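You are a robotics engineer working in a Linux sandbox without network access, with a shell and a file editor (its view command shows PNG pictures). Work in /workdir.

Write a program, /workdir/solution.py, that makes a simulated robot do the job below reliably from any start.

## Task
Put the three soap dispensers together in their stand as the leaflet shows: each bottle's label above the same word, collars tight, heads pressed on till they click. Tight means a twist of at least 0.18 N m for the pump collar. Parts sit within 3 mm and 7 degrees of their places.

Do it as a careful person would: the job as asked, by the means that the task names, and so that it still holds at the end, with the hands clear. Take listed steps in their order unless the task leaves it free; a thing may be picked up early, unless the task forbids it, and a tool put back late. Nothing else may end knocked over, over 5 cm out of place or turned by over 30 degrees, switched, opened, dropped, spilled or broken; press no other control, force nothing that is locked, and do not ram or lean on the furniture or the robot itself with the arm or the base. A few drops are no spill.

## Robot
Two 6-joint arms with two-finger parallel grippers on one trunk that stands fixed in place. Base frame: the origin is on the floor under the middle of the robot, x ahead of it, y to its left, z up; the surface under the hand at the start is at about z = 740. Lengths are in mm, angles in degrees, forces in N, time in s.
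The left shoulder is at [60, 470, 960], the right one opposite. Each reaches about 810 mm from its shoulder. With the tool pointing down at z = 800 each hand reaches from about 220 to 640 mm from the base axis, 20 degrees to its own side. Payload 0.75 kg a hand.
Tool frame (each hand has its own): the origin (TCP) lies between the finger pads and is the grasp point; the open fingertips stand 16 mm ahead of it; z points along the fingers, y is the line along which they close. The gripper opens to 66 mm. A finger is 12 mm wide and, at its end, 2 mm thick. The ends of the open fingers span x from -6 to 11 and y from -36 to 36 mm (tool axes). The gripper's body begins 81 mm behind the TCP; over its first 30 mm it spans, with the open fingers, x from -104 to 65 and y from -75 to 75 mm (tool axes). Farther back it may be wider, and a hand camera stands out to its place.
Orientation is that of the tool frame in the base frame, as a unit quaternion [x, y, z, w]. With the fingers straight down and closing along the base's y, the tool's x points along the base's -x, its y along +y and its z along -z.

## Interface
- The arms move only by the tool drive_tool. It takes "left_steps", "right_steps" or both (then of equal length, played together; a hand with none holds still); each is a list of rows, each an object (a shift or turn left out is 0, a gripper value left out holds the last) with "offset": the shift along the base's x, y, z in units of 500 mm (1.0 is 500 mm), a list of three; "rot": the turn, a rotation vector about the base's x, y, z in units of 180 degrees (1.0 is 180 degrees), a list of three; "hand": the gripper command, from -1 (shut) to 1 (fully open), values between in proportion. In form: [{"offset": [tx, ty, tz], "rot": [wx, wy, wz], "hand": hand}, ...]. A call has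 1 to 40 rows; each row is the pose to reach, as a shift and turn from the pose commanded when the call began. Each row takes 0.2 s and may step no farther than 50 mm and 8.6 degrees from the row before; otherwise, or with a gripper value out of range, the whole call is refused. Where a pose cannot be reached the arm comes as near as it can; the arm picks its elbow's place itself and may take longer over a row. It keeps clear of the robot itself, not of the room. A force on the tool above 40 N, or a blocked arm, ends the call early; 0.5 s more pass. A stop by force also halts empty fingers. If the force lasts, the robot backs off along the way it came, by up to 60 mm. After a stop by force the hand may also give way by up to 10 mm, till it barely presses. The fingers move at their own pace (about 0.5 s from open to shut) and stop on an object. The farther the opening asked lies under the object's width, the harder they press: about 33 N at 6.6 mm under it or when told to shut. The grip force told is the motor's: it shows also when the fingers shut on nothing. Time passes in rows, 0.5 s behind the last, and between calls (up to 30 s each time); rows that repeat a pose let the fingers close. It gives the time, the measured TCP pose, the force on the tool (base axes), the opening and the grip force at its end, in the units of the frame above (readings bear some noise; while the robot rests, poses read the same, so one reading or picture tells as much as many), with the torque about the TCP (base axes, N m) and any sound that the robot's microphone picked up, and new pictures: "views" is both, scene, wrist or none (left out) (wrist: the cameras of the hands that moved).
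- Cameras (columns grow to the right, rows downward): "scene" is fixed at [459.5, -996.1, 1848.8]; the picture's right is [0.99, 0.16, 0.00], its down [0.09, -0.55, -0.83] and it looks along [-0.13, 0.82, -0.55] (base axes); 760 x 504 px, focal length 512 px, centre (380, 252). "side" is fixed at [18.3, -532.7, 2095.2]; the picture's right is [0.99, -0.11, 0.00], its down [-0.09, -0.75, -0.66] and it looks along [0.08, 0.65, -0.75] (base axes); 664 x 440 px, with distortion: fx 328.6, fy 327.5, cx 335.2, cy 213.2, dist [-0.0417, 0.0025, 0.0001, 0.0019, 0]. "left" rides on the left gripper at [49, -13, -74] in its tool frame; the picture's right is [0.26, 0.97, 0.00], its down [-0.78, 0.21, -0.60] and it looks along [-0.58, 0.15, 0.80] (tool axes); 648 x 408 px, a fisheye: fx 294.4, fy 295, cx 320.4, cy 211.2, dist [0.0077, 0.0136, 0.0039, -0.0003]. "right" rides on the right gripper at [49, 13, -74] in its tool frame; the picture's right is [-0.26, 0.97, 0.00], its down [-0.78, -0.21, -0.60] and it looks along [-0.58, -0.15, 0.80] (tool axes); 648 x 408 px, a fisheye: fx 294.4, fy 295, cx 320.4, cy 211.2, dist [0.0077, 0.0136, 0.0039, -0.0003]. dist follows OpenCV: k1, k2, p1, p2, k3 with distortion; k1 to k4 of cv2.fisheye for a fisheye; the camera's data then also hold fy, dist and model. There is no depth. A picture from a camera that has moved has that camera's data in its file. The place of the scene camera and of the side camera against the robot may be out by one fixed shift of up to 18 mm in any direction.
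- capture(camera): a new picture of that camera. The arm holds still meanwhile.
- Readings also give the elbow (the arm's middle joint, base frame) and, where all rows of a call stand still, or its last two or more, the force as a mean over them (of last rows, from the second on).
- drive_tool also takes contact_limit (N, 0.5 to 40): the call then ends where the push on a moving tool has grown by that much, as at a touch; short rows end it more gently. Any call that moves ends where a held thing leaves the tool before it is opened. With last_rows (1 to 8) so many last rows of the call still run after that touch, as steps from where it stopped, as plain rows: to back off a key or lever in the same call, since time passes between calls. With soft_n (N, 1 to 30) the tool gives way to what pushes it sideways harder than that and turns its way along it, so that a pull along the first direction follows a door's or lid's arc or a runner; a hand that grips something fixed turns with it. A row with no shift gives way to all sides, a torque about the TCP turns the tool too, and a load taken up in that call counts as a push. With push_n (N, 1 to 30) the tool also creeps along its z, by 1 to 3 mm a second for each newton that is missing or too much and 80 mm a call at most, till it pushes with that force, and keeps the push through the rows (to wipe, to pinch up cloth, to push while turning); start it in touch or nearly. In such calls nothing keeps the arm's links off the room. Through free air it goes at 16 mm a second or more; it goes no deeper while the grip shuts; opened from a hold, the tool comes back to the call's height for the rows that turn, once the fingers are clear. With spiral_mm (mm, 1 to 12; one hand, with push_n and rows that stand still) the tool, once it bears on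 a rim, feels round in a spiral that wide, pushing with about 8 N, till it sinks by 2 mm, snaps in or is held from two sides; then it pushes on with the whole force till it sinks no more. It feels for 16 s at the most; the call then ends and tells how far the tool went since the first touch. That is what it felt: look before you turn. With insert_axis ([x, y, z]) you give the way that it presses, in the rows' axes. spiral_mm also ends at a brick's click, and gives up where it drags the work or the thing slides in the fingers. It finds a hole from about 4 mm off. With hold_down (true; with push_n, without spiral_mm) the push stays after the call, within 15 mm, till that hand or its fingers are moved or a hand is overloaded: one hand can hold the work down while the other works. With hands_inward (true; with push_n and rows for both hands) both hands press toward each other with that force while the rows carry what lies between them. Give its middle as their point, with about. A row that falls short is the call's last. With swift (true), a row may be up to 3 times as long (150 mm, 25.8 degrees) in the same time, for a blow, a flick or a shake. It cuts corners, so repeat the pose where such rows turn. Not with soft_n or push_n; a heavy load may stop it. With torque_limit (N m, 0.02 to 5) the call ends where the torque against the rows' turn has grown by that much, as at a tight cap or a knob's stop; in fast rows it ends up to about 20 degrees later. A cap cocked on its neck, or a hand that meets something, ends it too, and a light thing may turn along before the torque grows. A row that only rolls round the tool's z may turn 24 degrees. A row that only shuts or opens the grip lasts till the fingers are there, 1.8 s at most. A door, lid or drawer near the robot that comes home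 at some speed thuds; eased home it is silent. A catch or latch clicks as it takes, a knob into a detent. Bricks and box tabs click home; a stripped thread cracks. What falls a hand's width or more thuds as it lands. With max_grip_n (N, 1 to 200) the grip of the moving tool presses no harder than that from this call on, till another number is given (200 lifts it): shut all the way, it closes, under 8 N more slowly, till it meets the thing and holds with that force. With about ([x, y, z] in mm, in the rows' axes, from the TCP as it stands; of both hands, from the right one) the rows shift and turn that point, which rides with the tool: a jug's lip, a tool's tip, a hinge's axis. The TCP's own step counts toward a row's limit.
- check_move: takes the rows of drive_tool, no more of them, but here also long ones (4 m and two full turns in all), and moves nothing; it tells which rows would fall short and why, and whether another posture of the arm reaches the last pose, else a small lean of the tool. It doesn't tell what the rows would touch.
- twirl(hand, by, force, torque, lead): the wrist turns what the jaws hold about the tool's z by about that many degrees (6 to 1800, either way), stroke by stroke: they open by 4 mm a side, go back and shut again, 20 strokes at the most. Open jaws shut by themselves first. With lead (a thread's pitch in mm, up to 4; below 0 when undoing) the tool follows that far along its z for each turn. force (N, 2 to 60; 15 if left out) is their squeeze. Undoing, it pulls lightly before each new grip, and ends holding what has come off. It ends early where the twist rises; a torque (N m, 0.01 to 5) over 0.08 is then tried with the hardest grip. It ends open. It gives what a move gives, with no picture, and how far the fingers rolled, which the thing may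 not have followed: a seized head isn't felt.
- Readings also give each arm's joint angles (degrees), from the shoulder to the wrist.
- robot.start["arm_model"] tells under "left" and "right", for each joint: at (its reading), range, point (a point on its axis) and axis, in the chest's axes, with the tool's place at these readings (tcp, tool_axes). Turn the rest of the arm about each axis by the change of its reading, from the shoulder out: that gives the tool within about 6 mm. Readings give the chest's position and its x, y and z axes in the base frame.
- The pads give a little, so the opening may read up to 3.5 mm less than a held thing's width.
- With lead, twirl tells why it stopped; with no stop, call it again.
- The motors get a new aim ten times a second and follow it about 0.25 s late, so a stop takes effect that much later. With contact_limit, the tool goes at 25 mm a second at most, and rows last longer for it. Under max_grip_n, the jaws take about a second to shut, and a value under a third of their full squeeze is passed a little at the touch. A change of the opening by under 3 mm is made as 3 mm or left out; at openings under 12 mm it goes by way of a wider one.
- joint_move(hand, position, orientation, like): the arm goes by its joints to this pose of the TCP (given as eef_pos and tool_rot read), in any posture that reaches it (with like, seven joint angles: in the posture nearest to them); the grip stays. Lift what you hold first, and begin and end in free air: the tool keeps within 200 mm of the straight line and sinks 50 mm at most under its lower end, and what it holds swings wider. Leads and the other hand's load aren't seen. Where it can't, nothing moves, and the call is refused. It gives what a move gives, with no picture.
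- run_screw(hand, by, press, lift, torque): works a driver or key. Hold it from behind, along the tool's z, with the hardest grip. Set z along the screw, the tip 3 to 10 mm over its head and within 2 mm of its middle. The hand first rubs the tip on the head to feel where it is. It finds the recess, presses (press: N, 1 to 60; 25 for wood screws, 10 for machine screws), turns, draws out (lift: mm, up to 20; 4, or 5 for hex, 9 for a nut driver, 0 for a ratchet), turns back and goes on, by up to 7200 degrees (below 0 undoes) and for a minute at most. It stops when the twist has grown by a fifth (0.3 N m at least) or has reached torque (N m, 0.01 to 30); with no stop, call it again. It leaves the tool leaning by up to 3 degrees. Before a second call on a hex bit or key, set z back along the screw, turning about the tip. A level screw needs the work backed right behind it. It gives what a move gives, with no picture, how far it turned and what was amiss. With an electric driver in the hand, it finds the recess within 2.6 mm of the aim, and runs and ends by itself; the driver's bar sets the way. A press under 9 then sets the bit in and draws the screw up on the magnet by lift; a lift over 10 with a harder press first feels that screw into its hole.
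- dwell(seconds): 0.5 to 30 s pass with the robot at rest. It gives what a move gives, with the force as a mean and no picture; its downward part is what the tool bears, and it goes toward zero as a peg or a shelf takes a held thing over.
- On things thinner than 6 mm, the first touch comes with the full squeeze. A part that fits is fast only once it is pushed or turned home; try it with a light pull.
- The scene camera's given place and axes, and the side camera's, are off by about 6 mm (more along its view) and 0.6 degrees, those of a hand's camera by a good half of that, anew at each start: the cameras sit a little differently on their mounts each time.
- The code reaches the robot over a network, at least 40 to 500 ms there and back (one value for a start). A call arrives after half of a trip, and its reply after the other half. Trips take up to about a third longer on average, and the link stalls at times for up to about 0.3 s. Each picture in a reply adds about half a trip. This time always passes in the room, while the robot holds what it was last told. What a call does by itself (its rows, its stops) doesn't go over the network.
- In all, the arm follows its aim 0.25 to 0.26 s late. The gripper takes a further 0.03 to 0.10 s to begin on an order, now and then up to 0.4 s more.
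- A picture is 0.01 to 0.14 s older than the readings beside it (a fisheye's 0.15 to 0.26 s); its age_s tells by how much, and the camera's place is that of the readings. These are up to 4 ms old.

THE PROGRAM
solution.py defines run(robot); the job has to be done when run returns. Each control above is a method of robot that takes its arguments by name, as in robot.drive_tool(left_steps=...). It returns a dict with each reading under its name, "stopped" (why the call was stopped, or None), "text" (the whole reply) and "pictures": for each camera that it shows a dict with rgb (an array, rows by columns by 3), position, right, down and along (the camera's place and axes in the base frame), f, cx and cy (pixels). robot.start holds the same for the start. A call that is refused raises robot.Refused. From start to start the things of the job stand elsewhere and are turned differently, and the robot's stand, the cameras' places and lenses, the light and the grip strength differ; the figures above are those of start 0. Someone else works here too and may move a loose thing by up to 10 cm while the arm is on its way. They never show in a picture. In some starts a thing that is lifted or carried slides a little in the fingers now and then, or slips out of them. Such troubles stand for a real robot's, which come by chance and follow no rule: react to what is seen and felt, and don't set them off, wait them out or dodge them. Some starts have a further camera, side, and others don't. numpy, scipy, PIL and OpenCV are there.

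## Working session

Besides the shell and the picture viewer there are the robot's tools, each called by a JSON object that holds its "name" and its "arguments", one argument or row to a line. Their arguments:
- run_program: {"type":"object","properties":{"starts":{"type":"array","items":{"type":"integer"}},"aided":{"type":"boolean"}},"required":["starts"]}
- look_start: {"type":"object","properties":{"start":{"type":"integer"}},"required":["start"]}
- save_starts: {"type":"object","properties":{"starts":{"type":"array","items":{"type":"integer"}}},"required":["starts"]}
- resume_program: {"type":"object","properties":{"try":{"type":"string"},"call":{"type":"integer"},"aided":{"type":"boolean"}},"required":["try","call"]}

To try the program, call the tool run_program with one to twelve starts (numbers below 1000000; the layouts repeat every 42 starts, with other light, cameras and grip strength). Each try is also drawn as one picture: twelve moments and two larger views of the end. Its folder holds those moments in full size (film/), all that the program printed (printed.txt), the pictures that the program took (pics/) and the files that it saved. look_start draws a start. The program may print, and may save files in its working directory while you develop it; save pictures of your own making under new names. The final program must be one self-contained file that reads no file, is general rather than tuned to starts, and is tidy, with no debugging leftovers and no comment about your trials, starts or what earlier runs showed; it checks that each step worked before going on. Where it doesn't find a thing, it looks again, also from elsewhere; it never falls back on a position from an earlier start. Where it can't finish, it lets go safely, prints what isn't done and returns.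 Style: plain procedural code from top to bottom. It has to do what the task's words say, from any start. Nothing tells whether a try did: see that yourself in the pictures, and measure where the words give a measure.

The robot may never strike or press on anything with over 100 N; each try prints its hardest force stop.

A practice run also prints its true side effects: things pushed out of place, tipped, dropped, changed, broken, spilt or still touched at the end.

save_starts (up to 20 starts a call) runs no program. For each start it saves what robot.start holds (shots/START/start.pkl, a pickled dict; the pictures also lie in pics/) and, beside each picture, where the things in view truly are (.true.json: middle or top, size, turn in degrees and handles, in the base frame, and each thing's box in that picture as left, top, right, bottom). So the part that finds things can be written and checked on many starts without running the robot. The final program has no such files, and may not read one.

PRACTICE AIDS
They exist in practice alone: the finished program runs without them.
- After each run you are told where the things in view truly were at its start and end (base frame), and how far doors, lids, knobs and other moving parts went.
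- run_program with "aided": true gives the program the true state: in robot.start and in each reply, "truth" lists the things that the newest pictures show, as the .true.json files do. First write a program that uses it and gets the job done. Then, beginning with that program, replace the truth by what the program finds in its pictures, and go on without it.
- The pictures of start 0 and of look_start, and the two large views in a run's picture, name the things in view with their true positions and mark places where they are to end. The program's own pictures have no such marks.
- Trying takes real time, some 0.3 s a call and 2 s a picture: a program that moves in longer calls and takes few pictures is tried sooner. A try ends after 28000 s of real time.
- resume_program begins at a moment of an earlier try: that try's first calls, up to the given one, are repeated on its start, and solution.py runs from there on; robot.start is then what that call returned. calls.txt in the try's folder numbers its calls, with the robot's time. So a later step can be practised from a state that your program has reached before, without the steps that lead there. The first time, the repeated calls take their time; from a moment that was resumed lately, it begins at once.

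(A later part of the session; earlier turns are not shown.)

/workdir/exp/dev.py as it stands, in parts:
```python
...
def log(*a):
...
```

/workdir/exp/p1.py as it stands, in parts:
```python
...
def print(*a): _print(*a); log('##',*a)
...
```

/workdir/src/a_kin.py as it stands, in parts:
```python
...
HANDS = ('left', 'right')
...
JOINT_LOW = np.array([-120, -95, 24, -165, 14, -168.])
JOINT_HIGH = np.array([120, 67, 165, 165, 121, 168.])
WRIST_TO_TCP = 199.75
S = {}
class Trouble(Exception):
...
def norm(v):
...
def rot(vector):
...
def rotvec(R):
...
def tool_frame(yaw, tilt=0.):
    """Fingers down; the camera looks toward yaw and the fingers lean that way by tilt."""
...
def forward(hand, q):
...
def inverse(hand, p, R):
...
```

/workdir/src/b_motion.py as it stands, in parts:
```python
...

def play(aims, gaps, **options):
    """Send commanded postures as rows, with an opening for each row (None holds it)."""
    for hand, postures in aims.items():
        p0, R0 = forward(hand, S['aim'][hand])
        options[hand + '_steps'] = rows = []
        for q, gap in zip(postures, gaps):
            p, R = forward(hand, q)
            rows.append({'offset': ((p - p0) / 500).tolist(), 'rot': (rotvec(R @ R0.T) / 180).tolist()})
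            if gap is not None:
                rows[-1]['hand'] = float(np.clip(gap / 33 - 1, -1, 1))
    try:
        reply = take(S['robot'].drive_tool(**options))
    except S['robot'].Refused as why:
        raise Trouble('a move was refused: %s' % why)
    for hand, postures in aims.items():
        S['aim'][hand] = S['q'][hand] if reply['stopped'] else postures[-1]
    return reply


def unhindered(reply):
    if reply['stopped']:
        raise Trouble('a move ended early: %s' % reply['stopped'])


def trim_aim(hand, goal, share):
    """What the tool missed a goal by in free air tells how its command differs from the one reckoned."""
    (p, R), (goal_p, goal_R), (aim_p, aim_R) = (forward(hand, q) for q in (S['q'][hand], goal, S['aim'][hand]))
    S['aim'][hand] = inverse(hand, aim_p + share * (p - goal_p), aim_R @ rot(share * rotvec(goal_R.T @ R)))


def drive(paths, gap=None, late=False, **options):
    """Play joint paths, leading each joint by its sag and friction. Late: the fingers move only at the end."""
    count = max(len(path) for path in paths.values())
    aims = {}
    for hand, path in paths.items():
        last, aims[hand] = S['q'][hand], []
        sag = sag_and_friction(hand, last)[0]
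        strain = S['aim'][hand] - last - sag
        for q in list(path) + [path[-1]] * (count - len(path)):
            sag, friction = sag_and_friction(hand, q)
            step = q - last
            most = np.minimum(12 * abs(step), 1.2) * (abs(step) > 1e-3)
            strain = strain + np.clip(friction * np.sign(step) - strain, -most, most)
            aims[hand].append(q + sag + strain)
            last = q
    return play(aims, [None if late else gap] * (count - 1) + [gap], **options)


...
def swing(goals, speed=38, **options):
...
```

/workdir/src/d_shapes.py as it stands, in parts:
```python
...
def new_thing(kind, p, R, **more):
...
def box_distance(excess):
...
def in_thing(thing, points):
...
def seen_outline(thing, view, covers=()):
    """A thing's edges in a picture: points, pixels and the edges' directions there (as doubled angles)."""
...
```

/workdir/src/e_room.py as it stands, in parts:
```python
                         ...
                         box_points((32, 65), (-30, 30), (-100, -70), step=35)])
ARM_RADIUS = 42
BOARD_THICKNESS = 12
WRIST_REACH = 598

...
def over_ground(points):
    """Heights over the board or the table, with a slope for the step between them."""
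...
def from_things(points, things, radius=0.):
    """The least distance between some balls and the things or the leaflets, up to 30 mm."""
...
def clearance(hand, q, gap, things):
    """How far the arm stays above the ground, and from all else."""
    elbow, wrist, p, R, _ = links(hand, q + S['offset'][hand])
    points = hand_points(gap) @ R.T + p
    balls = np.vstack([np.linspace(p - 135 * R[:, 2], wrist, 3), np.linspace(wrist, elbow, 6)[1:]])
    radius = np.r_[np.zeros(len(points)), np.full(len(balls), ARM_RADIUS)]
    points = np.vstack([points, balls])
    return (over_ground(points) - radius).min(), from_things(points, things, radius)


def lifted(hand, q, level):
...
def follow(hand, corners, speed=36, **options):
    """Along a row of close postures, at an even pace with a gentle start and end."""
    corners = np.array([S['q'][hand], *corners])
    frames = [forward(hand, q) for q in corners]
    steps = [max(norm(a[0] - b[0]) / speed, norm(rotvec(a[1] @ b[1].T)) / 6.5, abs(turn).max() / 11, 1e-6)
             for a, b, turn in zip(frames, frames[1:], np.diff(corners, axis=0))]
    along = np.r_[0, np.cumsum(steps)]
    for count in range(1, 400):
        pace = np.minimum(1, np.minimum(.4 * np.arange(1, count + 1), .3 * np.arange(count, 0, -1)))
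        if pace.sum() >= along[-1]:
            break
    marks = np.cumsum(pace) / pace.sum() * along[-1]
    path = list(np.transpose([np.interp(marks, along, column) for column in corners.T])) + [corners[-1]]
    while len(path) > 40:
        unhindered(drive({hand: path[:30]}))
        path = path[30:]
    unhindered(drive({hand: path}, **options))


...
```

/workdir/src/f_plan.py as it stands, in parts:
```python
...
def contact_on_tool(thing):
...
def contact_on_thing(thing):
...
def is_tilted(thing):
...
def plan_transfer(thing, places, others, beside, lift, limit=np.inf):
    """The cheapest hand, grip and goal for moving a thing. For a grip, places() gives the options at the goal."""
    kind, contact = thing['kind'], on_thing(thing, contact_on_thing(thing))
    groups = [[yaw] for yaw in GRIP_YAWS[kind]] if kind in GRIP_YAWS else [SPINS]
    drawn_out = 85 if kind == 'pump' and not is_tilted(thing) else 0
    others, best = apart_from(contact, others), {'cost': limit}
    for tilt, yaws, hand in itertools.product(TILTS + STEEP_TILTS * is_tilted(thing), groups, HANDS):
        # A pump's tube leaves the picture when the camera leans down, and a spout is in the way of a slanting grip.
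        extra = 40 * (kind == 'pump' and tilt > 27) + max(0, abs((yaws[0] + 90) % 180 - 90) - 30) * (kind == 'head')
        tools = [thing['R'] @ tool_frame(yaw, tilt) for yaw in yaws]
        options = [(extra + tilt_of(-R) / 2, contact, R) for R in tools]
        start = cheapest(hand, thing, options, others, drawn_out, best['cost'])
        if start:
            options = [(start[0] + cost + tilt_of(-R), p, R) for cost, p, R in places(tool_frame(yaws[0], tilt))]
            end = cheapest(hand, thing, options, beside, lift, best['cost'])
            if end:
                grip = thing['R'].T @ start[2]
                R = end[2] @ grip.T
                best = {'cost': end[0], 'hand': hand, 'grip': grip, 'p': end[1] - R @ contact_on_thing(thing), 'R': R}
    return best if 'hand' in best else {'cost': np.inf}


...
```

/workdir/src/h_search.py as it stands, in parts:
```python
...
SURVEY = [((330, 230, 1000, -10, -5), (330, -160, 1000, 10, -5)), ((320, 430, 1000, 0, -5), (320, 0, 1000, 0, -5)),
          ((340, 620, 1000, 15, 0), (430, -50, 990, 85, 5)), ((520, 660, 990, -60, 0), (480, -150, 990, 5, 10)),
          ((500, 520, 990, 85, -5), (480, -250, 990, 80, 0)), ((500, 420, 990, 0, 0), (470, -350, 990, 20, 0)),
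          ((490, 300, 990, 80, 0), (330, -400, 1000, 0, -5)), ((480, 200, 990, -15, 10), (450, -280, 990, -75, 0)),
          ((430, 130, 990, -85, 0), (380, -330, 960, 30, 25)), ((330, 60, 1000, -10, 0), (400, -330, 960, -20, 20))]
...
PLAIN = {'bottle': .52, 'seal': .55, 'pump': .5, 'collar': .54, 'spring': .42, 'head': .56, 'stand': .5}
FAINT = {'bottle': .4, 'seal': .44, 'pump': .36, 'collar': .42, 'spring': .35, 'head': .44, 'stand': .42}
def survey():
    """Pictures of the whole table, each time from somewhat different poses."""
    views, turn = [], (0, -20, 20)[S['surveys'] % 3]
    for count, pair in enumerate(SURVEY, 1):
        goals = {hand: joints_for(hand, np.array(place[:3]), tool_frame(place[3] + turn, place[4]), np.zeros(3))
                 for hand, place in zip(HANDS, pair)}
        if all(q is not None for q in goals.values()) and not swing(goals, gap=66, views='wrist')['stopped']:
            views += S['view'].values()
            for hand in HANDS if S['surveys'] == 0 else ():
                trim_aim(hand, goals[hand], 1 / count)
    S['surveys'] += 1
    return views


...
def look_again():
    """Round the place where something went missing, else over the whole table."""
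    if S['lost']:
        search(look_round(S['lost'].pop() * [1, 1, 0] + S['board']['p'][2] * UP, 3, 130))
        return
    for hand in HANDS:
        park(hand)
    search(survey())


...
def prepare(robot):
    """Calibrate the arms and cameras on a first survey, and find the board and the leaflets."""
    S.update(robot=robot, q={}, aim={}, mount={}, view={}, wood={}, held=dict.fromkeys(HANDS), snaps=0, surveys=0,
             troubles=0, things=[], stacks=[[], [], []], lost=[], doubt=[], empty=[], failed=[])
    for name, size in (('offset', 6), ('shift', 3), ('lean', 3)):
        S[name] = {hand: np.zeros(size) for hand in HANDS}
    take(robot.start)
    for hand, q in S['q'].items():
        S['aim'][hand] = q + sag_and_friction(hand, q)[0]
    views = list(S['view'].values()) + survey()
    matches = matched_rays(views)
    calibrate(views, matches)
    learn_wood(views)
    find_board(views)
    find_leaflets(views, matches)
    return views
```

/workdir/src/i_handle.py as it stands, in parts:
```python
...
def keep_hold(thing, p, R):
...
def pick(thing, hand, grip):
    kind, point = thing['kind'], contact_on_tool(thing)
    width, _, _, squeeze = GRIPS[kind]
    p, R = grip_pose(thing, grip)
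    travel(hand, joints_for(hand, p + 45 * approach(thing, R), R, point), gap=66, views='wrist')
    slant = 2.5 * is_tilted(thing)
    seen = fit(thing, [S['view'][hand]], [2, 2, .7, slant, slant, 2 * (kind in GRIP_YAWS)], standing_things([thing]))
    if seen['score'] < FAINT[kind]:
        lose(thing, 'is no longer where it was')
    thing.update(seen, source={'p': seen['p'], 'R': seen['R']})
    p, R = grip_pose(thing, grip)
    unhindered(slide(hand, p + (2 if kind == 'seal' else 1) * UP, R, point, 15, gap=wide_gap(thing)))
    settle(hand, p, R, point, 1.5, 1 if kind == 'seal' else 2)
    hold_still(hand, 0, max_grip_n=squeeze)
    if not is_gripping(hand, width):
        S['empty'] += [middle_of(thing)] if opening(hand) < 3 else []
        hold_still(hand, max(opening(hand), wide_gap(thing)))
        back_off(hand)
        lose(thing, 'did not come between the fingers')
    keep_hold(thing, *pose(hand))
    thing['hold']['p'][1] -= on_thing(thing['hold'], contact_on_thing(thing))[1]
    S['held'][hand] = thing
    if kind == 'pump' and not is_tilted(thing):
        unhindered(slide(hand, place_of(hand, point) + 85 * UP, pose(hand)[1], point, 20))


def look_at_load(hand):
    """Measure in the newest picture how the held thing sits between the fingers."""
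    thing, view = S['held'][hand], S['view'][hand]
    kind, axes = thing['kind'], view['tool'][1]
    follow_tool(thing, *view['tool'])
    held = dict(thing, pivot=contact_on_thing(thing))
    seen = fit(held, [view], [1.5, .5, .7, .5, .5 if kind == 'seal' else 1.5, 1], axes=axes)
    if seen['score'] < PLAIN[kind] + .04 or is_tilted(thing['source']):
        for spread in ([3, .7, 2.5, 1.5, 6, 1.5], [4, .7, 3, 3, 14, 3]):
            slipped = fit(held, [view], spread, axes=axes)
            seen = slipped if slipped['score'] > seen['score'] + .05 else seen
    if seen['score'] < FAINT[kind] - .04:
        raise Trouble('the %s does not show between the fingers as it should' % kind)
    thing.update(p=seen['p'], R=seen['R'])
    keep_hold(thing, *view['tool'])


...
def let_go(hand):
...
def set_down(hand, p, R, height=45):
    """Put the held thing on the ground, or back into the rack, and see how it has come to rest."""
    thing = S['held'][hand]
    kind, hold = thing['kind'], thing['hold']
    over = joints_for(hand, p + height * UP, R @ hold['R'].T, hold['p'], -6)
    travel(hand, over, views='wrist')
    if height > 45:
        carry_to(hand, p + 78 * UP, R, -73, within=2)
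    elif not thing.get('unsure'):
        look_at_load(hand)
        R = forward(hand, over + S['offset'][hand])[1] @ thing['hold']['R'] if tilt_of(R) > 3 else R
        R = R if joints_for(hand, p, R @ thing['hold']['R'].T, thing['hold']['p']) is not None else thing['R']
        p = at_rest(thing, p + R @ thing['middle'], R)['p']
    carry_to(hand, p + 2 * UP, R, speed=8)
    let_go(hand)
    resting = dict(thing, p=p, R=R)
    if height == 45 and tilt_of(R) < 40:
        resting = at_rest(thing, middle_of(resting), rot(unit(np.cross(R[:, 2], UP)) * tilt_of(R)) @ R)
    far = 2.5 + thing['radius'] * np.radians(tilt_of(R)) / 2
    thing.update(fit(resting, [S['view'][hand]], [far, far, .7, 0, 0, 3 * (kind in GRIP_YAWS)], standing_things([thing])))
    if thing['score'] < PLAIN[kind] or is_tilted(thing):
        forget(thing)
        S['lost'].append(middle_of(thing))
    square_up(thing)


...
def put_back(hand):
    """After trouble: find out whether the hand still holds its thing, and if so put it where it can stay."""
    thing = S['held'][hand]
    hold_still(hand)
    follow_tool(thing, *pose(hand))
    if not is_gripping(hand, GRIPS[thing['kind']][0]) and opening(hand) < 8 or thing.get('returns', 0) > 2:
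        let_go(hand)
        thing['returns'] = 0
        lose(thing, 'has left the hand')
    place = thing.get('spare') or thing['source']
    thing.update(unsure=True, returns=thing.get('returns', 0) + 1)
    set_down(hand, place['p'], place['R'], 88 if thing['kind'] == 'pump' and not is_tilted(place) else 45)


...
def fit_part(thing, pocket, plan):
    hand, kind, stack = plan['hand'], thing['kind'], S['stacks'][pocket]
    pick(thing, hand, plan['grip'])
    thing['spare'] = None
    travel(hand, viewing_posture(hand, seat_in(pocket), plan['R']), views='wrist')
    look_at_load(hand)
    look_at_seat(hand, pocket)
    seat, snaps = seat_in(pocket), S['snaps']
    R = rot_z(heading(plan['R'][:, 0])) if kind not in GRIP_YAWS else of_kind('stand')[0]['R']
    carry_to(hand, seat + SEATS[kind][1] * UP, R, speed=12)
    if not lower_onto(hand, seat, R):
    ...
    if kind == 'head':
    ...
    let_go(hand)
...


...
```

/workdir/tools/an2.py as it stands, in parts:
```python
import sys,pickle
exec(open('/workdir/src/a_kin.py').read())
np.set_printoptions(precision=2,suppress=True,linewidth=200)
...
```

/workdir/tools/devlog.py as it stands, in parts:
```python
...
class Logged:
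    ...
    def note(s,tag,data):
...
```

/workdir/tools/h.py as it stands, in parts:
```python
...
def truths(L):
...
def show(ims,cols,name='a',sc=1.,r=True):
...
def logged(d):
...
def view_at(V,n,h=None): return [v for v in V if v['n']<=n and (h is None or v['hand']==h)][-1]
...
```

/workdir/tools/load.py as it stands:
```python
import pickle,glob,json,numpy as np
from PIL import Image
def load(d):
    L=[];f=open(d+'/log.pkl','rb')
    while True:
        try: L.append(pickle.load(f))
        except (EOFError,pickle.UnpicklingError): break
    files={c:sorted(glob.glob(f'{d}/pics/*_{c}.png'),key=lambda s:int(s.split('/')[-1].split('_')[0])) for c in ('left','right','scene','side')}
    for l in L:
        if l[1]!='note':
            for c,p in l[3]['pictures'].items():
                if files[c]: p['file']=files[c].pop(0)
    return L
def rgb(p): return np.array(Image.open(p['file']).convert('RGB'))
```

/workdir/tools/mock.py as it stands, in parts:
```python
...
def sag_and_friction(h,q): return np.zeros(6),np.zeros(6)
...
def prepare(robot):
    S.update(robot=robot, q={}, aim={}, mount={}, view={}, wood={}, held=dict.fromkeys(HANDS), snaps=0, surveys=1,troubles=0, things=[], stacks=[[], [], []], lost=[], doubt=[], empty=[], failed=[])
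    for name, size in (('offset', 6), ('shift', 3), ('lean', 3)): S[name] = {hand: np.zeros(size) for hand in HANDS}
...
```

```bash
cd /workdir && grep -v "pose \[\|head pan" runs/016_start1030/dev.txt | sed -n 176,200p | cut -c1-170; for s in 1020 1023 1047; do grep -h -A14 "FIT pump" runs/016_start$s/dev.txt | grep "FIT pump\|look_at_load pump\|##\|inspect pump" | cut -c1-150 | sed "s/('T'.*\])//" ; done; cat > /tmp/t.py <<'E'
exec(open('/workdir/tools/h.py').read())
L,V=logged('runs/016_start1030')
for h in HANDS:
    v=dict(view_at(V,150,h),gap=10.3); v.pop('clear',None); p,R=v['tool']; out=[]
    for tilt in (-55,-45,-35,-24,-12,0,12,24,35,45,55):
        t=new_thing('pump',[0,0,0],np.eye(3)); Rt=R@tool_frame(0,tilt).T; t['R']=Rt; t['p']=p+R@contact_on_tool(t)-Rt@contact_on_thing(t)
        P=in_thing(t,seen_outline(t,v)[0]); out.append((tilt,len(P),int(P[:,2].min()) if len(P) else None))
    print(h,out)
E
python /tmp/t.py
```

```text
232 716s FIT pump [602.9 -74.2 836.1] yaw 0 tilt 0 ('T', [611, -76], -75.0, 0, [764.0, 869.0]) s0.62 pocket 2 right cost 85 grip -165/-35 cpu 97
234 734s     pick pump d [-0.7 -0.6 -0.1] [0. 0. 0.] s0.68/193 ('T', [611, -76], -75.0, 0, [764.0, 869.0])
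236 737s     grip 10.2 True
239 749s     look_at_load pump d [-0.2  0.4  0.4] [-0.9  0.8 -0.5] s0.66/37 ('T', [424, -163], 63.0, 0, [891.0, 996.0])
239 749s     look_at_seat seal d [ 0.2 -1.3  0. ] [0. 0. 0.] s0.64/122 ('T', [384, -142], 137.0, 0, [865.0, 874.0])
240 752s     carry 961 [0.2 0.8 1.2]
241 753s     carry 951 [ 1.3  0.1 -0.2]
246 760s     carry 902 [0.1 0.6 2.2]
247 763s     carry 875 [-0.5  0.2 -0.6]
249 766s     inspect pump d [-0.2  0.5  0.3] [0. 0. 0.] s0.65/193 ('T', [383, -142], 63.0, 0, [802.0, 907.0])
249 766s     inspect pump d [-0.4  0.4 -0.2] [-1.5  3.5  0.1] s0.66/174 ('T', [383, -142], 63.0, 0, [802.0, 907.0])
249 766s     inspect pump d [-0.3  0.4  0.2] [-1.5  3.5  0. ] s0.66/191 ('T', [383, -142], 63.0, 0, [802.0, 907.0])
249 766s FIT pump [ 604.4 -129.7  836.8] yaw 0 tilt 0 ('T', [612, -132], -89.0, 0, [764.0, 869.0]) s0.62 pocket 0 right cost 65 grip 30/24 cpu 99
250 772s     pick pump d [-1.1 -1.2 -0.3] [0. 0. 0.] s0.68/160 ('T', [612, -132], -89.0, 0, [764.0, 869.0])
252 775s     grip 10.2 True
254 782s     look_at_load pump d [0.1 0.2 0. ] [-0.  -0.2  0.2] s0.59/149 ('T', [361, 18], -57.0, 0, [885.0, 990.0])
254 782s     look_at_seat seal d [ 0.4 -0.4  0.2] [0. 0. 0.] s0.76/77 ('T', [376, 37], -178.0, 0, [865.0, 874.0])
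255 784s     carry 960 [ 0.   0.8 -1.4]
256 785s     carry 950 [ 1.5 -0.2  0.3]
259 790s     carry 901 [ 0.5 -0.4 -0.5]
260 792s     carry 874 [ 0.9 -0.1  0.3]
262 796s     inspect pump d [-0.3 -0.9  2.9] [0. 0. 0.] s0.53/161 ('T', [377, 37], -57.0, 0, [802.0, 907.0])
262 796s     inspect pump d [-0.3 -0.9  2.6] [-1.1  0.5 -0. ] s0.53/160 ('T', [377, 37], -57.0, 0, [802.0, 907.0])
262 796s     inspect pump d [-0.4 -1.1  2.9] [-1.   0.4  0.2] s0.53/160 ('T', [377, 37], -57.0, 0, [802.0, 907.0])
262 796s LOOK AGAIN []
187 643s FIT pump [548.1 -18.4 839.6] yaw 0 tilt 0  s0.65 pocket 2 right cost 77 grip -120/-35 cpu 116
194 671s     look_at_load pump d [-0.3  0.1  0.7] [ 3.4  1.2 -0.3] s0.47/46 
194 671s     look_at_load pump d [-0.1 -0.2 -1.2] [ 4.2  1.5 -0.9] s0.48/46 
194 671s     look_at_load pump d [0.1 0.3 0.1] [ 5.5  0.4 -1.4] s0.52/42 
202 685s     inspect pump d [ 0.5 -0.5 -0.3] [0. 0. 0.] s0.58/193 
202 685s     inspect pump d [-0.2 -0.7 -0.3] [-1.2  2.7  0.1] s0.59/175 
202 685s     inspect pump d [ 0.2 -1.  -3.5] [ 2.6  2.6 -0.5] s0.45/105 
202 685s FIT pump [545.6 -73.5 839.8] yaw 0 tilt 0  s0.63 pocket 0 right cost 57 grip 30/24 cpu 119
212 707s     look_at_load pump d [0.1 0.6 0. ] [ 0.8 -0.2 -0.4] s0.50/167 
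212 707s     look_at_load pump d [ 0.6  1.2 -0.8] [ 1.1 -0.4  0.1] s0.50/168 
212 707s     look_at_load pump d [ 0.2  0.7 -0.1] [ 1.1 -0.4 -0.8] s0.50/168 
219 720s     inspect pump d [-0.7 -1.5  1.5] [0. 0. 0.] s0.54/159 
219 720s     inspect pump d [-0.3 -1.3  0.4] [-2.   0.7  0. ] s0.54/153 
219 720s     inspect pump d [-0.7 -1.6  1.1] [-1.5  0.6  0. ] s0.54/157 
219 720s FIT pump [ 543.4 -128.7  839.6] yaw 0 tilt 0  s0.62 pocket 1 right cost 40 grip 30/12 cpu 121
226 736s     look_at_load pump d [-0.4 -0.1  0.1] [ 0.4  0.2 -0.2] s0.56/153 
236 751s     inspect pump d [-0.1 -0.8  0.4] [0. 0. 0.] s0.54/162 
236 751s     inspect pump d [-0.1 -0.8  0. ] [-0.7  0.5 -0. ] s0.54/161 
236 751s     inspect pump d [-0.1 -1.   0.1] [-4.4  2.5  0.1] s0.53/153 
186 573s FIT pump [560.2 -58.6 836.2] yaw 0 tilt 0  s0.65 pocket 2 right cost 68 grip 45/24 cpu 66
193 596s     look_at_load pump d [0.6 0.6 0.4] [ 0.6 -0.2 -0.2] s0.62/150 
199 609s     inspect pump d [-1.6 -1.2  2.2] [0. 0. 0.] s0.57/159 
199 609s     inspect pump d [-1.4 -1.1  1.8] [-0.3  0.5 -0. ] s0.57/159 
199 609s     inspect pump d [-2.2 -1.6  2.8] [-0.1  0.  -0. ] s0.57/159 
199 609s FIT pump [ 560.3 -113.6  836. ] yaw 0 tilt 0  s0.68 pocket 0 right cost 59 grip 30/24 cpu 69
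204 625s     look_at_load pump d [0.2 0.2 0.1] [ 0.2 -0.1 -0.1] s0.60/151 
211 639s     inspect pump d [-0.4 -0.6  1.4] [0. 0. 0.] s0.58/159 
211 639s     inspect pump d [-0.4 -0.5  1.3] [-0.1  0.1  0. ] s0.58/159 
211 639s     inspect pump d [-0.5 -0.7  1.6] [ 0. -0. -0.] s0.58/159 
211 639s FIT pump [ 561.3 -168.2  836. ] yaw 0 tilt 0  s0.65 pocket 1 right cost 39 grip 30/12 cpu 71
217 655s     look_at_load pump d [0.2 0.3 0.1] [-0.2  0.  -0. ] s0.61/138 
223 668s     inspect pump d [-1.  -0.4  1.1] [0. 0. 0.] s0.61/161 
223 668s     inspect pump d [-1.  -0.3  0.6] [-1.2  1.3  0. ] s0.61/161 
223 668s     inspect pump d [-1.2 -0.7  1.3] [-0.6  0.4  0.1] s0.61/161 
165 489s FIT pump [564.2 -27.4 842.7] yaw 0 tilt 0  s0.69 pocket 2 right cost 79 grip -120/-35 cpu 68
176 518s     look_at_load pump d [0.4 0.9 0.7] [-0.2 -3.   0.6] s0.59/47 
182 531s     inspect pump d [-0.5 -1.1  0.4] [0. 0. 0.] s0.65/193 
182 531s     inspect pump d [-0.4 -1.1  0.2] [-2.5  2.7  0.1] s0.65/179 
182 531s     inspect pump d [-0.3 -1.1  0.7] [-2.6  2.7  0. ] s0.67/193 
182 531s FIT pump [565.1 -82.4 842. ] yaw 0 tilt 0  s0.63 pocket 0 right cost 63 grip 30/24 cpu 71
187 547s     look_at_load pump d [-0.1 -0.3 -0.3] [ 0.2 -0.4  0.1] s0.56/177 
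197 562s     inspect pump d [-0.9 -0.1  1.9] [0. 0. 0.] s0.56/160 
197 562s     inspect pump d [-0.9 -0.2  2. ] [-0.5 -0.1 -0. ] s0.57/159 
197 562s     inspect pump d [-1.  -0.4  2.2] [-0.6 -0.1  0. ] s0.57/159 
197 562s FIT pump [ 565.6 -137.6  842.6] yaw 0 tilt 0  s0.63 pocket 1 right cost 50 grip 30/12 cpu 73
202 576s     look_at_load pump d [-0.1  0.1 -0.2] [ 0.2 -0.5  0. ] s0.63/150 
208 588s     inspect pump d [ 0.4 -0.1  1.4] [0. 0. 0.] s0.61/162 
208 588s     inspect pump d [ 0.2 -0.5  1.4] [-3.5  2.6 -0. ] s0.62/163 
208 588s     inspect pump d [ 0.3 -0.4  1.3] [-3.5  2.6 -0. ] s0.62/162 
left [(-55, 75, -73), (-45, 45, -25), (-35, 68, -25), (-24, 74, -24), (-12, 96, -73), (0, 126, -73), (12, 155, -73), (24, 180, -73), (35, 182, -73), (45, 170, -54), (55, 162, -45)]
right [(-55, 23, 20), (-45, 22, 1), (-35, 28, 0), (-24, 46, 0), (-12, 91, -73), (0, 118, -73), (12, 139, -73), (24, 158, -73), (35, 166, -73), (45, 161, -69), (55, 155, -57)]
```

```bash
cd /workdir && cp -r src src_old4 && python - <<'E'
import re
def sub(f,a,b):
    s=open('src/'+f).read(); assert s.count(a)==1,(f,a,s.count(a)); open('src/'+f,'w').write(s.replace(a,b))
sub('a_kin.py','[120, 67, 165, 165','[120, 67, 148, 165')
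sub('b_motion.py','''def play(aims, gaps, **options):''','''def guess_aim(hand):
    """Where the command lies isn't told. At first, and after a move that was cut short, it is taken from the readings."""
    S['aim'][hand] = S['q'][hand] + sag_and_friction(hand, S['q'][hand])[0]
    S['trims'][hand] = 0


def trim_aim(hand, goal):
    """What the tool missed a goal by in free air tells how its command differs from the one reckoned."""
    (p, R), (goal_p, goal_R), (aim_p, aim_R) = (forward(hand, q) for q in (S['q'][hand], goal, S['aim'][hand]))
    S['trims'][hand] = count = 1 if norm(p - goal_p) > 10 else min(S['trims'][hand] + 1, 8)
    aim = inverse(hand, aim_p + (p - goal_p) / count, aim_R @ rot(rotvec(goal_R.T @ R) / count))
    S['aim'][hand] = S['aim'][hand] if aim is None else aim


def play(aims, gaps, **options):''')
sub('b_motion.py','''    except S['robot'].Refused as why:
        raise Trouble('a move was refused: %s' % why)
    for hand, postures in aims.items():
        S['aim'][hand] = S['q'][hand] if reply['stopped'] else postures[-1]
    return reply
''','''    except S['robot'].Refused as why:
        for hand in aims:
            guess_aim(hand)
        raise Trouble('a move was refused: %s' % why)
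    reply['whole'] = not reply['stopped'] and 'out of reach' not in reply['text']
    for hand, postures in aims.items():
        S['aim'][hand] = postures[-1]
        if not reply['whole']:
            guess_aim(hand)
    return reply
''')
s=open('src/b_motion.py').read()
a=s.index('def trim_aim(hand, goal, share)'); b=s.index('def drive(')
open('src/b_motion.py','w').write(s[:a]+s[b:])
sub('e_room.py','''    while len(path) > 40:
        unhindered(drive({hand: path[:30]}))
        path = path[30:]
    unhindered(drive({hand: path}, **options))
''','''    while len(path) > 40 and drive({hand: path[:30]})['whole']:
        path = path[30:]
    if len(path) <= 40 and drive({hand: path}, **options)['whole']:
        trim_aim(hand, corners[-1])
    unhindered(S['reply'])
    if norm(forward(hand, S['q'][hand])[0] - frames[-1][0]) > 16:
        raise Trouble('the %s arm did not get to its goal' % hand)
''')
sub('e_room.py','''    points = np.vstack([points, balls])
    return (over_ground(points) - radius).min(), from_things(points, things, radius)
''','''    points = np.vstack([points, balls])
    from_trunk = (box_distance(abs(points[:, :2]) - TRUNK) - radius)[:-5].min()
    return (over_ground(points) - radius).min(), min(from_trunk, from_things(points, things, radius))
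''')
sub('e_room.py','ARM_RADIUS = 42\n','ARM_RADIUS = 42\nTRUNK = np.array([135, 230])\n')
sub('h_search.py','''not swing(goals, gap=66, views='wrist')['stopped']:
            views += S['view'].values()
            for hand in HANDS if S['surveys'] == 0 else ():
                trim_aim(hand, goals[hand], 1 / count)
''','''swing(goals, gap=66, views='wrist')['whole']:
            views += S['view'].values()
            for hand in HANDS:
                trim_aim(hand, goals[hand])
''')
sub('h_search.py','for count, pair in enumerate(SURVEY, 1):','for pair in SURVEY:')
sub('h_search.py','''    for hand, q in S['q'].items():
        S['aim'][hand] = q + sag_and_friction(hand, q)[0]
''','''    for hand in HANDS:
        guess_aim(hand)
''')
sub('h_search.py','q={}, aim={}, mount','q={}, aim={}, trims={}, mount')
sub('f_plan.py',"# A pump's tube leaves the picture when the camera leans down, and","# A finger hides a pump from a camera that looks straight down, and")
sub('f_plan.py',"(kind == 'pump' and tilt > 27)","(kind == 'pump' and tilt < -15)")
sub('i_handle.py',"thing.update(seen, source={'p': seen['p'], 'R': seen['R']})","thing.update(seen, source={'p': seen['p'], 'R': seen['R']}, spare=None, returns=0)")
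sub('i_handle.py',"    thing['spare'] = None\n","")
sub('i_handle.py',"elif not thing.get('unsure'):","elif not thing['returns']:")
sub('i_handle.py',"or thing.get('returns', 0) > 2:\n        let_go(hand)\n        thing['returns'] = 0\n","or thing['returns'] > 3:\n        let_go(hand)\n")
sub('i_handle.py',"""    place = thing.get('spare') or thing['source']
    thing.update(unsure=True, returns=thing.get('returns', 0) + 1)
""","""    place = thing['spare'] or thing['source']
    thing['returns'] += 1
""")
sub('i_handle.py',"""    if seen['score'] < FAINT[kind] - .04:
        raise Trouble('the %s does not show between the fingers as it should' % kind)
    thing.update(p=seen['p'], R=seen['R'])
    keep_hold(thing, *view['tool'])
""","""    if seen['count'] > 15:
        if seen['score'] < FAINT[kind] - .04:
            raise Trouble('the %s does not show between the fingers as it should' % kind)
        thing.update(p=seen['p'], R=seen['R'])
        keep_hold(thing, *view['tool'])
""")
sub('i_handle.py',"if thing['score'] < PLAIN[kind] or is_tilted(thing):","if thing['score'] < (PLAIN if is_tilted(thing['source']) else FAINT)[kind] or is_tilted(thing):")
E
cat >> exp/p1.py <<'E'
_trim=trim_aim
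def trim_aim(h,goal):
    (p,R),(g,G)=forward(h,S['q'][h]),forward(h,goal); S['robot'].note('trim',(h,p-g,rotvec(G.T@R),S['trims'][h],goal))
    if norm(p-g)>6: log('   trim',h,(p-g).round(1),S['trims'][h])
    _trim(h,goal)
E
grep -n "trims\|guess_aim\|'aim'" tools/mock.py; sed -n 1,200p tools/mock.py; grep -A40 "FIT spring" runs/016_start1020/dev.txt | head -30 | cut -c1-170
```

```text
27:    take(robot.start); S['aim']=dict(S['q']); return [1]
import sys,os,pickle,copy,time
os.environ['OPENBLAS_NUM_THREADS']='1'
import glob
for _f in sorted(glob.glob('/workdir/src/*.py'))+['/workdir/tools/devlog.py','/workdir/exp/dev.py']: exec(compile(open(_f).read(),_f,'exec'))
W=[]; EV=[]
def sag_and_friction(h,q): return np.zeros(6),np.zeros(6)
GIVE=np.zeros(6)
def keep_view(h,p): S['view'][h]=dict(hand=h,tool=pose(h),eye=place_of(h,S['mount'][h][0]))
def true_of(t,r=14):
    c=[w for w in W if w['kind']==t['kind'] and norm(middle_of(w)-middle_of(t))<r]
    return min(c,key=lambda w:norm(middle_of(w)-middle_of(t))) if c else None
def fit(t,views,spread,covers=(),rounds=7,axes=None):
    w=true_of(t)
    if w is None: return dict(t,score=.1,count=100)
    R=w['R'] if t['kind'] in('bottle','head','stand') else rot(unit(np.cross(t['R'][:,2],w['R'][:,2]))*np.degrees(np.arccos(np.clip(t['R'][:,2]@w['R'][:,2],-1,1))))@t['R']
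    if t['kind']=='spring' and t['R'][:,2]@w['R'][:,2]<0: R=t['R']
    return dict(t,p=middle_of(w)-R@t['middle'],R=R,score=.65,count=100)
def read_label(b,v): b['label']=np.array([1.,0,0,0])
def search(views):
    for w in W:
        if not any(true_of(t) is w for t in S['things']):
            t=dict(w,score=.6,label=np.array([1.,0,0,0])); S['things'].append(square_up(t) if t['kind'] not in('stand','rack') else t)
def prepare(robot):
    S.update(robot=robot, q={}, aim={}, mount={}, view={}, wood={}, held=dict.fromkeys(HANDS), snaps=0, surveys=1,troubles=0, things=[], stacks=[[], [], []], lost=[], doubt=[], empty=[], failed=[])
    for name, size in (('offset', 6), ('shift', 3), ('lean', 3)): S[name] = {hand: np.zeros(size) for hand in HANDS}
    S.update({k:SC[k] for k in('board','leaflets','table')}); S['mount']={h:(np.array([49,13.*SIDE[h],-74]),None) for h in HANDS}
    take(robot.start); S['aim']=dict(S['q']); return [1]
def press_home(h,s): S['snaps']+=1; true_of(dict(S['held'][h],p=place_of(h,S['held'][h]['hold']['p'])))['snap']=1
class M:
    class Refused(Exception): pass
    def __init__(s):
        s.c={'left':(np.array([330,60,1000.]),tool_frame(-10)),'right':(np.array([400,-330,960.]),tool_frame(-20,20))}; s.o=dict(clock=0,pictures={},text='',stopped=None); s.held={}; s.turn=0; s.worst={}
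        for h in HANDS: s.o.update({h+'_eef_pos':list(s.c[h][0]),h+'_tool_rot':list(Rotation.from_matrix(s.c[h][1]).as_quat()),h+'_opening':66.})
        s.start=dict(s.o)
    def hit(s,what,v):
        if v<0 and v<s.worst.get(what,0)-1: s.worst[what]=v; log('   COLLISION',what,'%.1f'%v); EV.append('%s %.0f@%d'%(what,v,S['robot'].n))
    def drive_tool(s,views=None,**kw):
        o=dict(s.o,pictures={},stopped=None,text='')
        for h in HANDS:
            rows=kw.get(h+'_steps')
            if not rows: continue
            assert 1<=len(rows)<=40,len(rows); p0,R0=s.c[h]; n=len(rows); o[h+'_wrist_torque']=[0,0,0]
            for r in rows:
                p,R=p0+500*np.array(r['offset']),rot(180*np.array(r['rot']))@R0; a=rotvec(R@s.c[h][1].T)
                assert norm(p-s.c[h][0])<50 and (norm(a)<8.6 or norm(a)<24 and norm(np.cross(a,R[:,2]))<.5),(norm(p-s.c[h][0]),a)
                s.c[h]=p,R; w=s.held.get(h); q=inverse(h,p,R)
                if np.any(q<JOINT_LOW-7) or np.any(q>JOINT_HIGH+7): s.hit('joint',-np.maximum(JOINT_LOW-q,q-JOINT_HIGH).max())
                if w is not None:
                    follow_tool(w,p,R)
                    if w['kind']=='collar' and w.get('on'):
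                        w['tw']=w.get('tw',0)-a[2]; w['p']=w['on']-UP*min(6,w['tw']/120); w['R']=np.eye(3)
                        if w['tw']>728:
                            o[h+'_wrist_torque']=[0,0,(w['tw']-728)*.1]
                            if 'torque_limit' in kw: o['stopped']='torque'; break
                    else:
                        sk=on_thing(w,w['skin']); s.hit('load-ground',over_ground(sk).min()+3); s.hit('load-leaflet',from_leaflets(sk).min()+6)
                        for u in W:
                            if u is not w and not(norm((u['p']-w['p'])[:2])<6 or w['kind']=='pump' and u['kind']=='rack'): s.hit('%s-%s'%(w['kind'],u['kind']),distance(u['shape'],in_thing(u,sk)).min()+1)
                if 'hand' in r:
                    gap=33*(r['hand']+1)
                    if gap==0 and w is None:
                        c=[u for u in W if u['kind'] in GRIPS and norm(on_thing(u,contact_on_thing(u))-p-R@contact_on_tool(u))<9 or u['kind']=='stand' and distance(u['shape'],in_thing(u,p+R@STAND_CONTACT))<0]
                        c.sort(key=lambda u:-GRIPS.get(u['kind'],[0])[0])
                        if c: w=s.held[h]=c[0]; keep_hold(w,p,R); gap=GRIPS[w['kind']][0]-1 if w['kind']!='stand' else 38 if abs(in_thing(w,p)[1])<90 else 19
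                    elif gap==0: gap=o[h+'_opening']
                    elif w is not None:
                        del s.held[h]
                        if w['kind']=='stand': pass
                        elif w['p'][2]>S['board']['p'][2]+10 and tilt_of(w['R'])<5:
                            if not w.get('on',np.zeros(1)).any() if 0 else 'on' not in w:
                                w['p']=w['p']-UP*{'bottle':2,'seal':3.2,'pump':2,'collar':1,'spring':3,'head':4.5}[w['kind']]; w['on']=w['p'].copy().view(np.ndarray).tolist()
                        elif tilt_of(w['R'])<45: w.update(at_rest(w,middle_of(w),rot(unit(np.cross(w['R'][:,2],UP))*tilt_of(w['R']))@w['R']))
                        else: w.update(at_rest(w,middle_of(w),w['R']))
                    o[h+'_opening']=gap
                ab,be=clearance(h,q,o[h+'_opening'],[u for u in W if u is not s.held.get(h)]); s.hit('ground',ab); s.hit('hand',be+1)
            o[h+'_eef_pos']=list(p); o[h+'_tool_rot']=list(Rotation.from_matrix(R).as_quat())
            if views: o['pictures'][h]={}
        o['clock']=s.o['clock']+.2*n+.8; s.o=o; return o
exec(compile(open('/workdir/exp/p1.py').read(),'p1','exec'))
_print=lambda *a:None
import builtins
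for k in sys.argv[1:]:
    SC=pickle.load(open('/tmp/scene%s.pkl'%k,'rb')); W[:]=[dict(new_thing(t['kind'],t['p'],t['R']),**{n:t[n] for n in('colour','colours') if n in t}) for t in SC['things']]; EV.clear()
    os.makedirs('/tmp/mock/%s'%k,exist_ok=True); os.chdir('/tmp/mock/%s'%k); open('dev.txt','w'); t0=time.process_time()
    run(M()); D=open('dev.txt').read()
    builtins.print(k,len(W),[len(s) for s in S['stacks']],'relays',D.count('RELAY'),'pulls',D.count('PULL'),'troubles',S['troubles'],'calls',S['robot'].n,'t %.0f cpu %.0f'%(S['reply']['clock'],time.process_time()-t0),EV,flush=True)
547 1351s FIT spring [629.3 490.7 756.2] yaw 23 tilt 0 ('T', [371, 336], -158.0, 0, [752.0, 768.0]) s0.59 pocket 2 left cost 57 grip 15/35 cpu 141
548 1360s     pick spring d [-3.9 -2.4 -0.3] [0. 0. 0.] s0.13/117 ('T', [371, 336], -158.0, 0, [752.0, 768.0])
548 1360s ## Trying again, as the spring is no longer where it was.
548 1360s LOOK AGAIN [array([629.32, 490.67, 763.91])]
551 1378s looked [629.32 490.67 753.26] [('left', 285), ('left', 287), ('left', 277)]
551 1378s pose [657.5 570. ] ['spring'] 2 - merit 0.00 score 0.00
551 1378s pose [595.  662.5] ['spring'] 2 - merit 0.00 score 0.00
551 1378s pose [565. 660.] ['spring'] 2 - merit 0.00 score 0.00
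551 1378s pose [645. 415.] ['spring'] 2 - merit 0.00 score 0.00
551 1378s pose [335.  672.5] ['spring'] 2 - merit 0.00 score 0.00
551 1378s pose [490. 665.] ['spring'] 2 - merit 0.00 score 0.00
551 1378s pose [490.  647.5] ['spring'] 2 - merit 0.00 score 0.00
551 1378s pose [627.5 265. ] ['spring'] 2 - merit 0.00 score 0.00
551 1378s pose [525. 660.] ['spring'] 2 - merit 0.00 score 0.00
551 1378s pose [637.5 240. ] ['spring'] 2 - merit 0.00 score 0.00
551 1378s pose [342.5 657.5] ['spring'] 2 - merit 0.00 score 0.00
551 1378s pose [630. 315.] ['spring'] 2 - merit 0.00 score 0.00
551 1378s pose [442.5 667.5] ['spring'] 2 - merit 0.00 score 0.00
551 1378s pose [285.  397.5] ['spring'] 2 - merit 0.00 score 0.00
551 1378s pose [300. 405.] ['spring'] 2 - merit 0.00 score 0.00
553 1389s looked [657.5  570.   749.26] [('left', 157), ('left', 249)]
553 1389s pose [657.5 570. ] ['spring'] 2 - merit 0.00 score 0.00
553 1389s pose [657.5 570. ] ['spring'] 6 spring [647.7 567.1 757. ] yaw -35 tilt 58 merit 0.34 score 0.38
553 1389s searched 20 cpu 145
553 1389s RELAY spring [647.7 567.1 757. ] yaw -3 tilt 58 ('T', [371, 336], -158.0, 0, [752.0, 768.0]) s0.38 left cost 221 grip -0/80 to [306. 164. 756.] lean 16 cpu 149
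554 1401s     pick spring d [-1.  -2.9 -2.2] [-1.4 -4.4 -0.1] s0.55/116 ('T', [371, 336], -158.0, 0, [752.0, 768.0])
561 1411s     grip 0.0 False
563 1414s ## Trying again, as the spring did not come between the fingers.
563 1414s LOOK AGAIN [array([652.94, 563.92, 759.51])]
566 1430s looked [652.94 563.92 753.26] [('left', 282), ('left', 280), ('left', 285)]
```

```bash
cd /workdir && cat > /tmp/t.py <<'E'
exec(open('/workdir/tools/h.py').read())
L,V=logged('runs/016_start1020')
for t in truths(L):
    if 'spring' in t['name']: print(t['name'],t['centre'],t['tilt'],t['foot_top_z'])
show([view_at(V,n,'left')['rgb'] for n in (548,550,551,554)],2)
E
python /tmp/t.py; grep "##\|FIT\|RELAY" runs/016_start1020/dev.txt | tail -32 | cut -c1-140
```

```text
pump spring [413.0, 182.0, 760.0] 0 [752.0, 768.0]
pump spring [313.0, 215.0, 760.0] 0 [752.0, 768.0]
pump spring [339.0, 30.0, 760.0] 0 [752.0, 768.0]
pump spring [339.0, 31.0, 760.0] 0 [752.0, 768.0]
pump spring [321.0, 307.0, 802.0] 1 [794.0, 811.0]
pump spring [321.0, 307.0, 763.0] 1 [755.0, 771.0]
pump spring [322.0, 307.0, 760.0] 0 [752.0, 768.0]
pump spring [412.0, 182.0, 760.0] 0 [752.0, 768.0]
pump spring [376.0, 335.0, 805.0] 0 [797.0, 813.0]
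pump spring [371.0, 336.0, 760.0] 1 [752.0, 769.0]
pump spring [322.0, 306.0, 760.0] 0 [752.0, 768.0]
pump spring [366.0, 344.0, 760.0] 0 [752.0, 768.0]
pump spring [364.0, 345.0, 760.0] 1 [752.0, 768.0]
pump spring [314.0, -120.0, 935.0] 1 [927.0, 943.0]
pump spring [326.0, -138.0, 934.0] 1 [925.0, 942.0]
pump spring [326.0, -138.0, 921.0] 1 [913.0, 929.0]
pump spring [325.0, -137.0, 919.0] 1 [911.0, 927.0]
pump spring [326.0, -137.0, 921.0] 1 [913.0, 930.0]
pump spring [325.0, -139.0, 923.0] 1 [915.0, 931.0]
pump spring [326.0, -142.0, 930.0] 1 [922.0, 939.0]
pump spring [325.0, -139.0, 922.0] 1 [914.0, 931.0]
pump spring [327.0, -138.0, 922.0] 1 [914.0, 931.0]
pump spring [326.0, -138.0, 922.0] 1 [914.0, 930.0]
pump spring [327.0, -138.0, 923.0] 2 [914.0, 931.0]
pump spring [326.0, -137.0, 916.0] 2 [907.0, 924.0]
pump spring [325.0, -134.0, 914.0] 2 [906.0, 923.0]
pump spring [324.0, -134.0, 914.0] 3 [906.0, 923.0]
pump spring [323.0, -134.0, 914.0] 3 [906.0, 923.0]
pump spring [324.0, -137.0, 910.0] 1 [902.0, 919.0]
pump spring [325.0, -138.0, 920.0] 1 [912.0, 928.0]
pump spring [326.0, -141.0, 927.0] 1 [919.0, 935.0]
pump spring [328.0, -143.0, 935.0] 1 [926.0, 943.0]
pump spring [366.0, 342.0, 816.0] 1 [808.0, 824.0]
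pump spring [367.0, 343.0, 772.0] 1 [764.0, 781.0]
pump spring [363.0, 348.0, 760.0] 0 [752.0, 768.0]
pump spring [363.0, 346.0, 761.0] 0 [753.0, 769.0]
pump spring [293.0, -105.0, 937.0] 2 [929.0, 945.0]
pump spring [325.0, -137.0, 936.0] 2 [928.0, 945.0]
pump spring [325.0, -137.0, 925.0] 1 [917.0, 933.0]
pump spring [323.0, -133.0, 907.0] 2 [898.0, 915.0]
pump spring [321.0, -136.0, 925.0] 2 [916.0, 933.0]
pump spring [324.0, -136.0, 923.0] 3 [915.0, 932.0]
pump spring [323.0, -136.0, 923.0] 4 [914.0, 931.0]
pump spring [322.0, -135.0, 922.0] 4 [913.0, 931.0]
pump spring [323.0, -136.0, 922.0] 4 [914.0, 931.0]
pump spring [320.0, -135.0, 906.0] 4 [897.0, 914.0]
pump spring [320.0, -139.0, 931.0] 3 [922.0, 940.0]
pump spring [326.0, -138.0, 930.0] 3 [921.0, 938.0]
pump spring [326.0, -137.0, 926.0] 3 [917.0, 934.0]
pump spring [324.0, -139.0, 950.0] 3 [942.0, 959.0]
pump spring [326.0, -139.0, 938.0] 3 [929.0, 947.0]
pump spring [324.0, -137.0, 934.0] 3 [926.0, 943.0]
pump spring [323.0, -139.0, 960.0] 3 [951.0, 969.0]
pump spring [324.0, -138.0, 927.0] 4 [919.0, 936.0]
pump spring [324.0, -133.0, 910.0] 4 [901.0, 919.0]
pump spring [324.0, -136.0, 935.0] 4 [926.0, 943.0]
pump spring [324.0, -137.0, 958.0] 3 [950.0, 967.0]
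pump spring [364.0, 346.0, 820.0] 4 [811.0, 829.0]
pump spring [365.0, 345.0, 777.0] 4 [768.0, 786.0]
pump spring [369.0, 329.0, 760.0] 90 [752.0, 769.0]
pump spring [365.0, 326.0, 760.0] 90 [752.0, 769.0]
pump spring [366.0, 325.0, 760.0] 90 [752.0, 769.0]
407 1093s ## Trying again, as the collar has not come tight.
440 1156s ## Trying again, as the collar has not come tight.
454 1178s FIT collar [543.9 537.6 753.9] yaw -7 tilt 0 ('T', [543, 540], -125.0, 0, [752.0, 770.0]) s0.69 pocket 0 left cost 0 grip 15/0 cpu
502 1261s ## Trying again, as the collar has not come tight.
547 1351s FIT spring [629.3 490.7 756.2] yaw 23 tilt 0 ('T', [371, 336], -158.0, 0, [752.0, 768.0]) s0.59 pocket 2 left cost 57 grip 15/35 c
548 1360s ## Trying again, as the spring is no longer where it was.
553 1389s RELAY spring [647.7 567.1 757. ] yaw -3 tilt 58 ('T', [371, 336], -158.0, 0, [752.0, 768.0]) s0.38 left cost 221 grip -0/80 to [30
563 1414s ## Trying again, as the spring did not come between the fingers.
568 1443s RELAY spring [309.8 590.  761.2] yaw -179 tilt 31 ('T', [371, 336], -158.0, 0, [752.0, 768.0]) s0.37 left cost 113 grip -180/-35 t
569 1455s ## Trying again, as the spring is no longer where it was.
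576 1496s RELAY spring [302.8 642.3 757. ] yaw -4 tilt 103 ('T', [371, 336], -158.0, 0, [752.0, 768.0]) s0.37 left cost 144 grip 0/68 to [ 4
578 1516s ## Trying again, as the spring is no longer where it was.
589 1593s RELAY spring [296.2 364.1 765.4] yaw -178 tilt 44 ('T', [322, 306], 114.0, 0, [752.0, 768.0]) s0.37 left cost 104 grip 0/45 to [ 4
590 1606s ## Trying again, as the spring is no longer where it was.
593 1619s FIT spring [372.1 334.4 752.7] yaw 30 tilt 0 ('T', [371, 336], -158.0, 0, [752.0, 768.0]) s0.59 pocket 2 left cost 58 grip 75/35 c
604 1648s ## Trying again, as the spring did not come between the fingers.
607 1662s FIT spring [366.2 342.7 754.7] yaw -12 tilt 0 ('T', [366, 344], -177.0, 0, [752.0, 768.0]) s0.50 pocket 2 left cost 58 grip 90/35 
637 1716s ## Trying again, as the spring does not go onto its seat.
642 1730s FIT spring [363.3 346.3 753.3] yaw -12 tilt 0 ('T', [363, 348], -174.0, 0, [752.0, 768.0]) s0.69 pocket 2 left cost 59 grip -15/-3
670 1788s ## Trying again, as the spring does not go onto its seat.
680 1828s RELAY spring [371.5 320.9 761.7] yaw -70 tilt 90 ('T', [369, 329], -161.0, 90, [752.0, 769.0]) s0.44 left cost 126 grip -0/55 to [
689 1856s ## Trying again, as a move ended early: stopped in row 3 (left hand): the held thing left the tool; the commanded pose is now the 
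692 1861s ## Trying again, as the spring has left the hand.
695 1875s FIT spring [366.5 321.7 752.7] yaw 25 tilt 0 ('T', [366, 325], -159.0, 90, [752.0, 769.0]) s0.45 pocket 2 left cost 61 grip -45/-3
705 1897s ## Trying again, as the spring did not come between the fingers.
714 1945s FIT spring [312.3 208.2 750.5] yaw 8 tilt 0 ('T', [313, 215], 160.0, 0, [752.0, 768.0]) s0.47 pocket 1 left cost 25 grip -60/-12 c
724 1981s ## Trying again, as the spring did not come between the fingers.
728 2000s FIT spring [310.8 213.9 753. ] yaw -1 tilt 0 ('T', [313, 215], 160.0, 0, [752.0, 768.0]) s0.46 pocket 1 left cost 25 grip -45/-12 
739 2037s ## Trying again, as the spring did not come between the fingers.
741 2044s ## Dispenser 1: not done: spring, head
741 2044s ## Dispenser 2: not done: spring, head
741 2044s ## Dispenser 3: not done: spring, head
```

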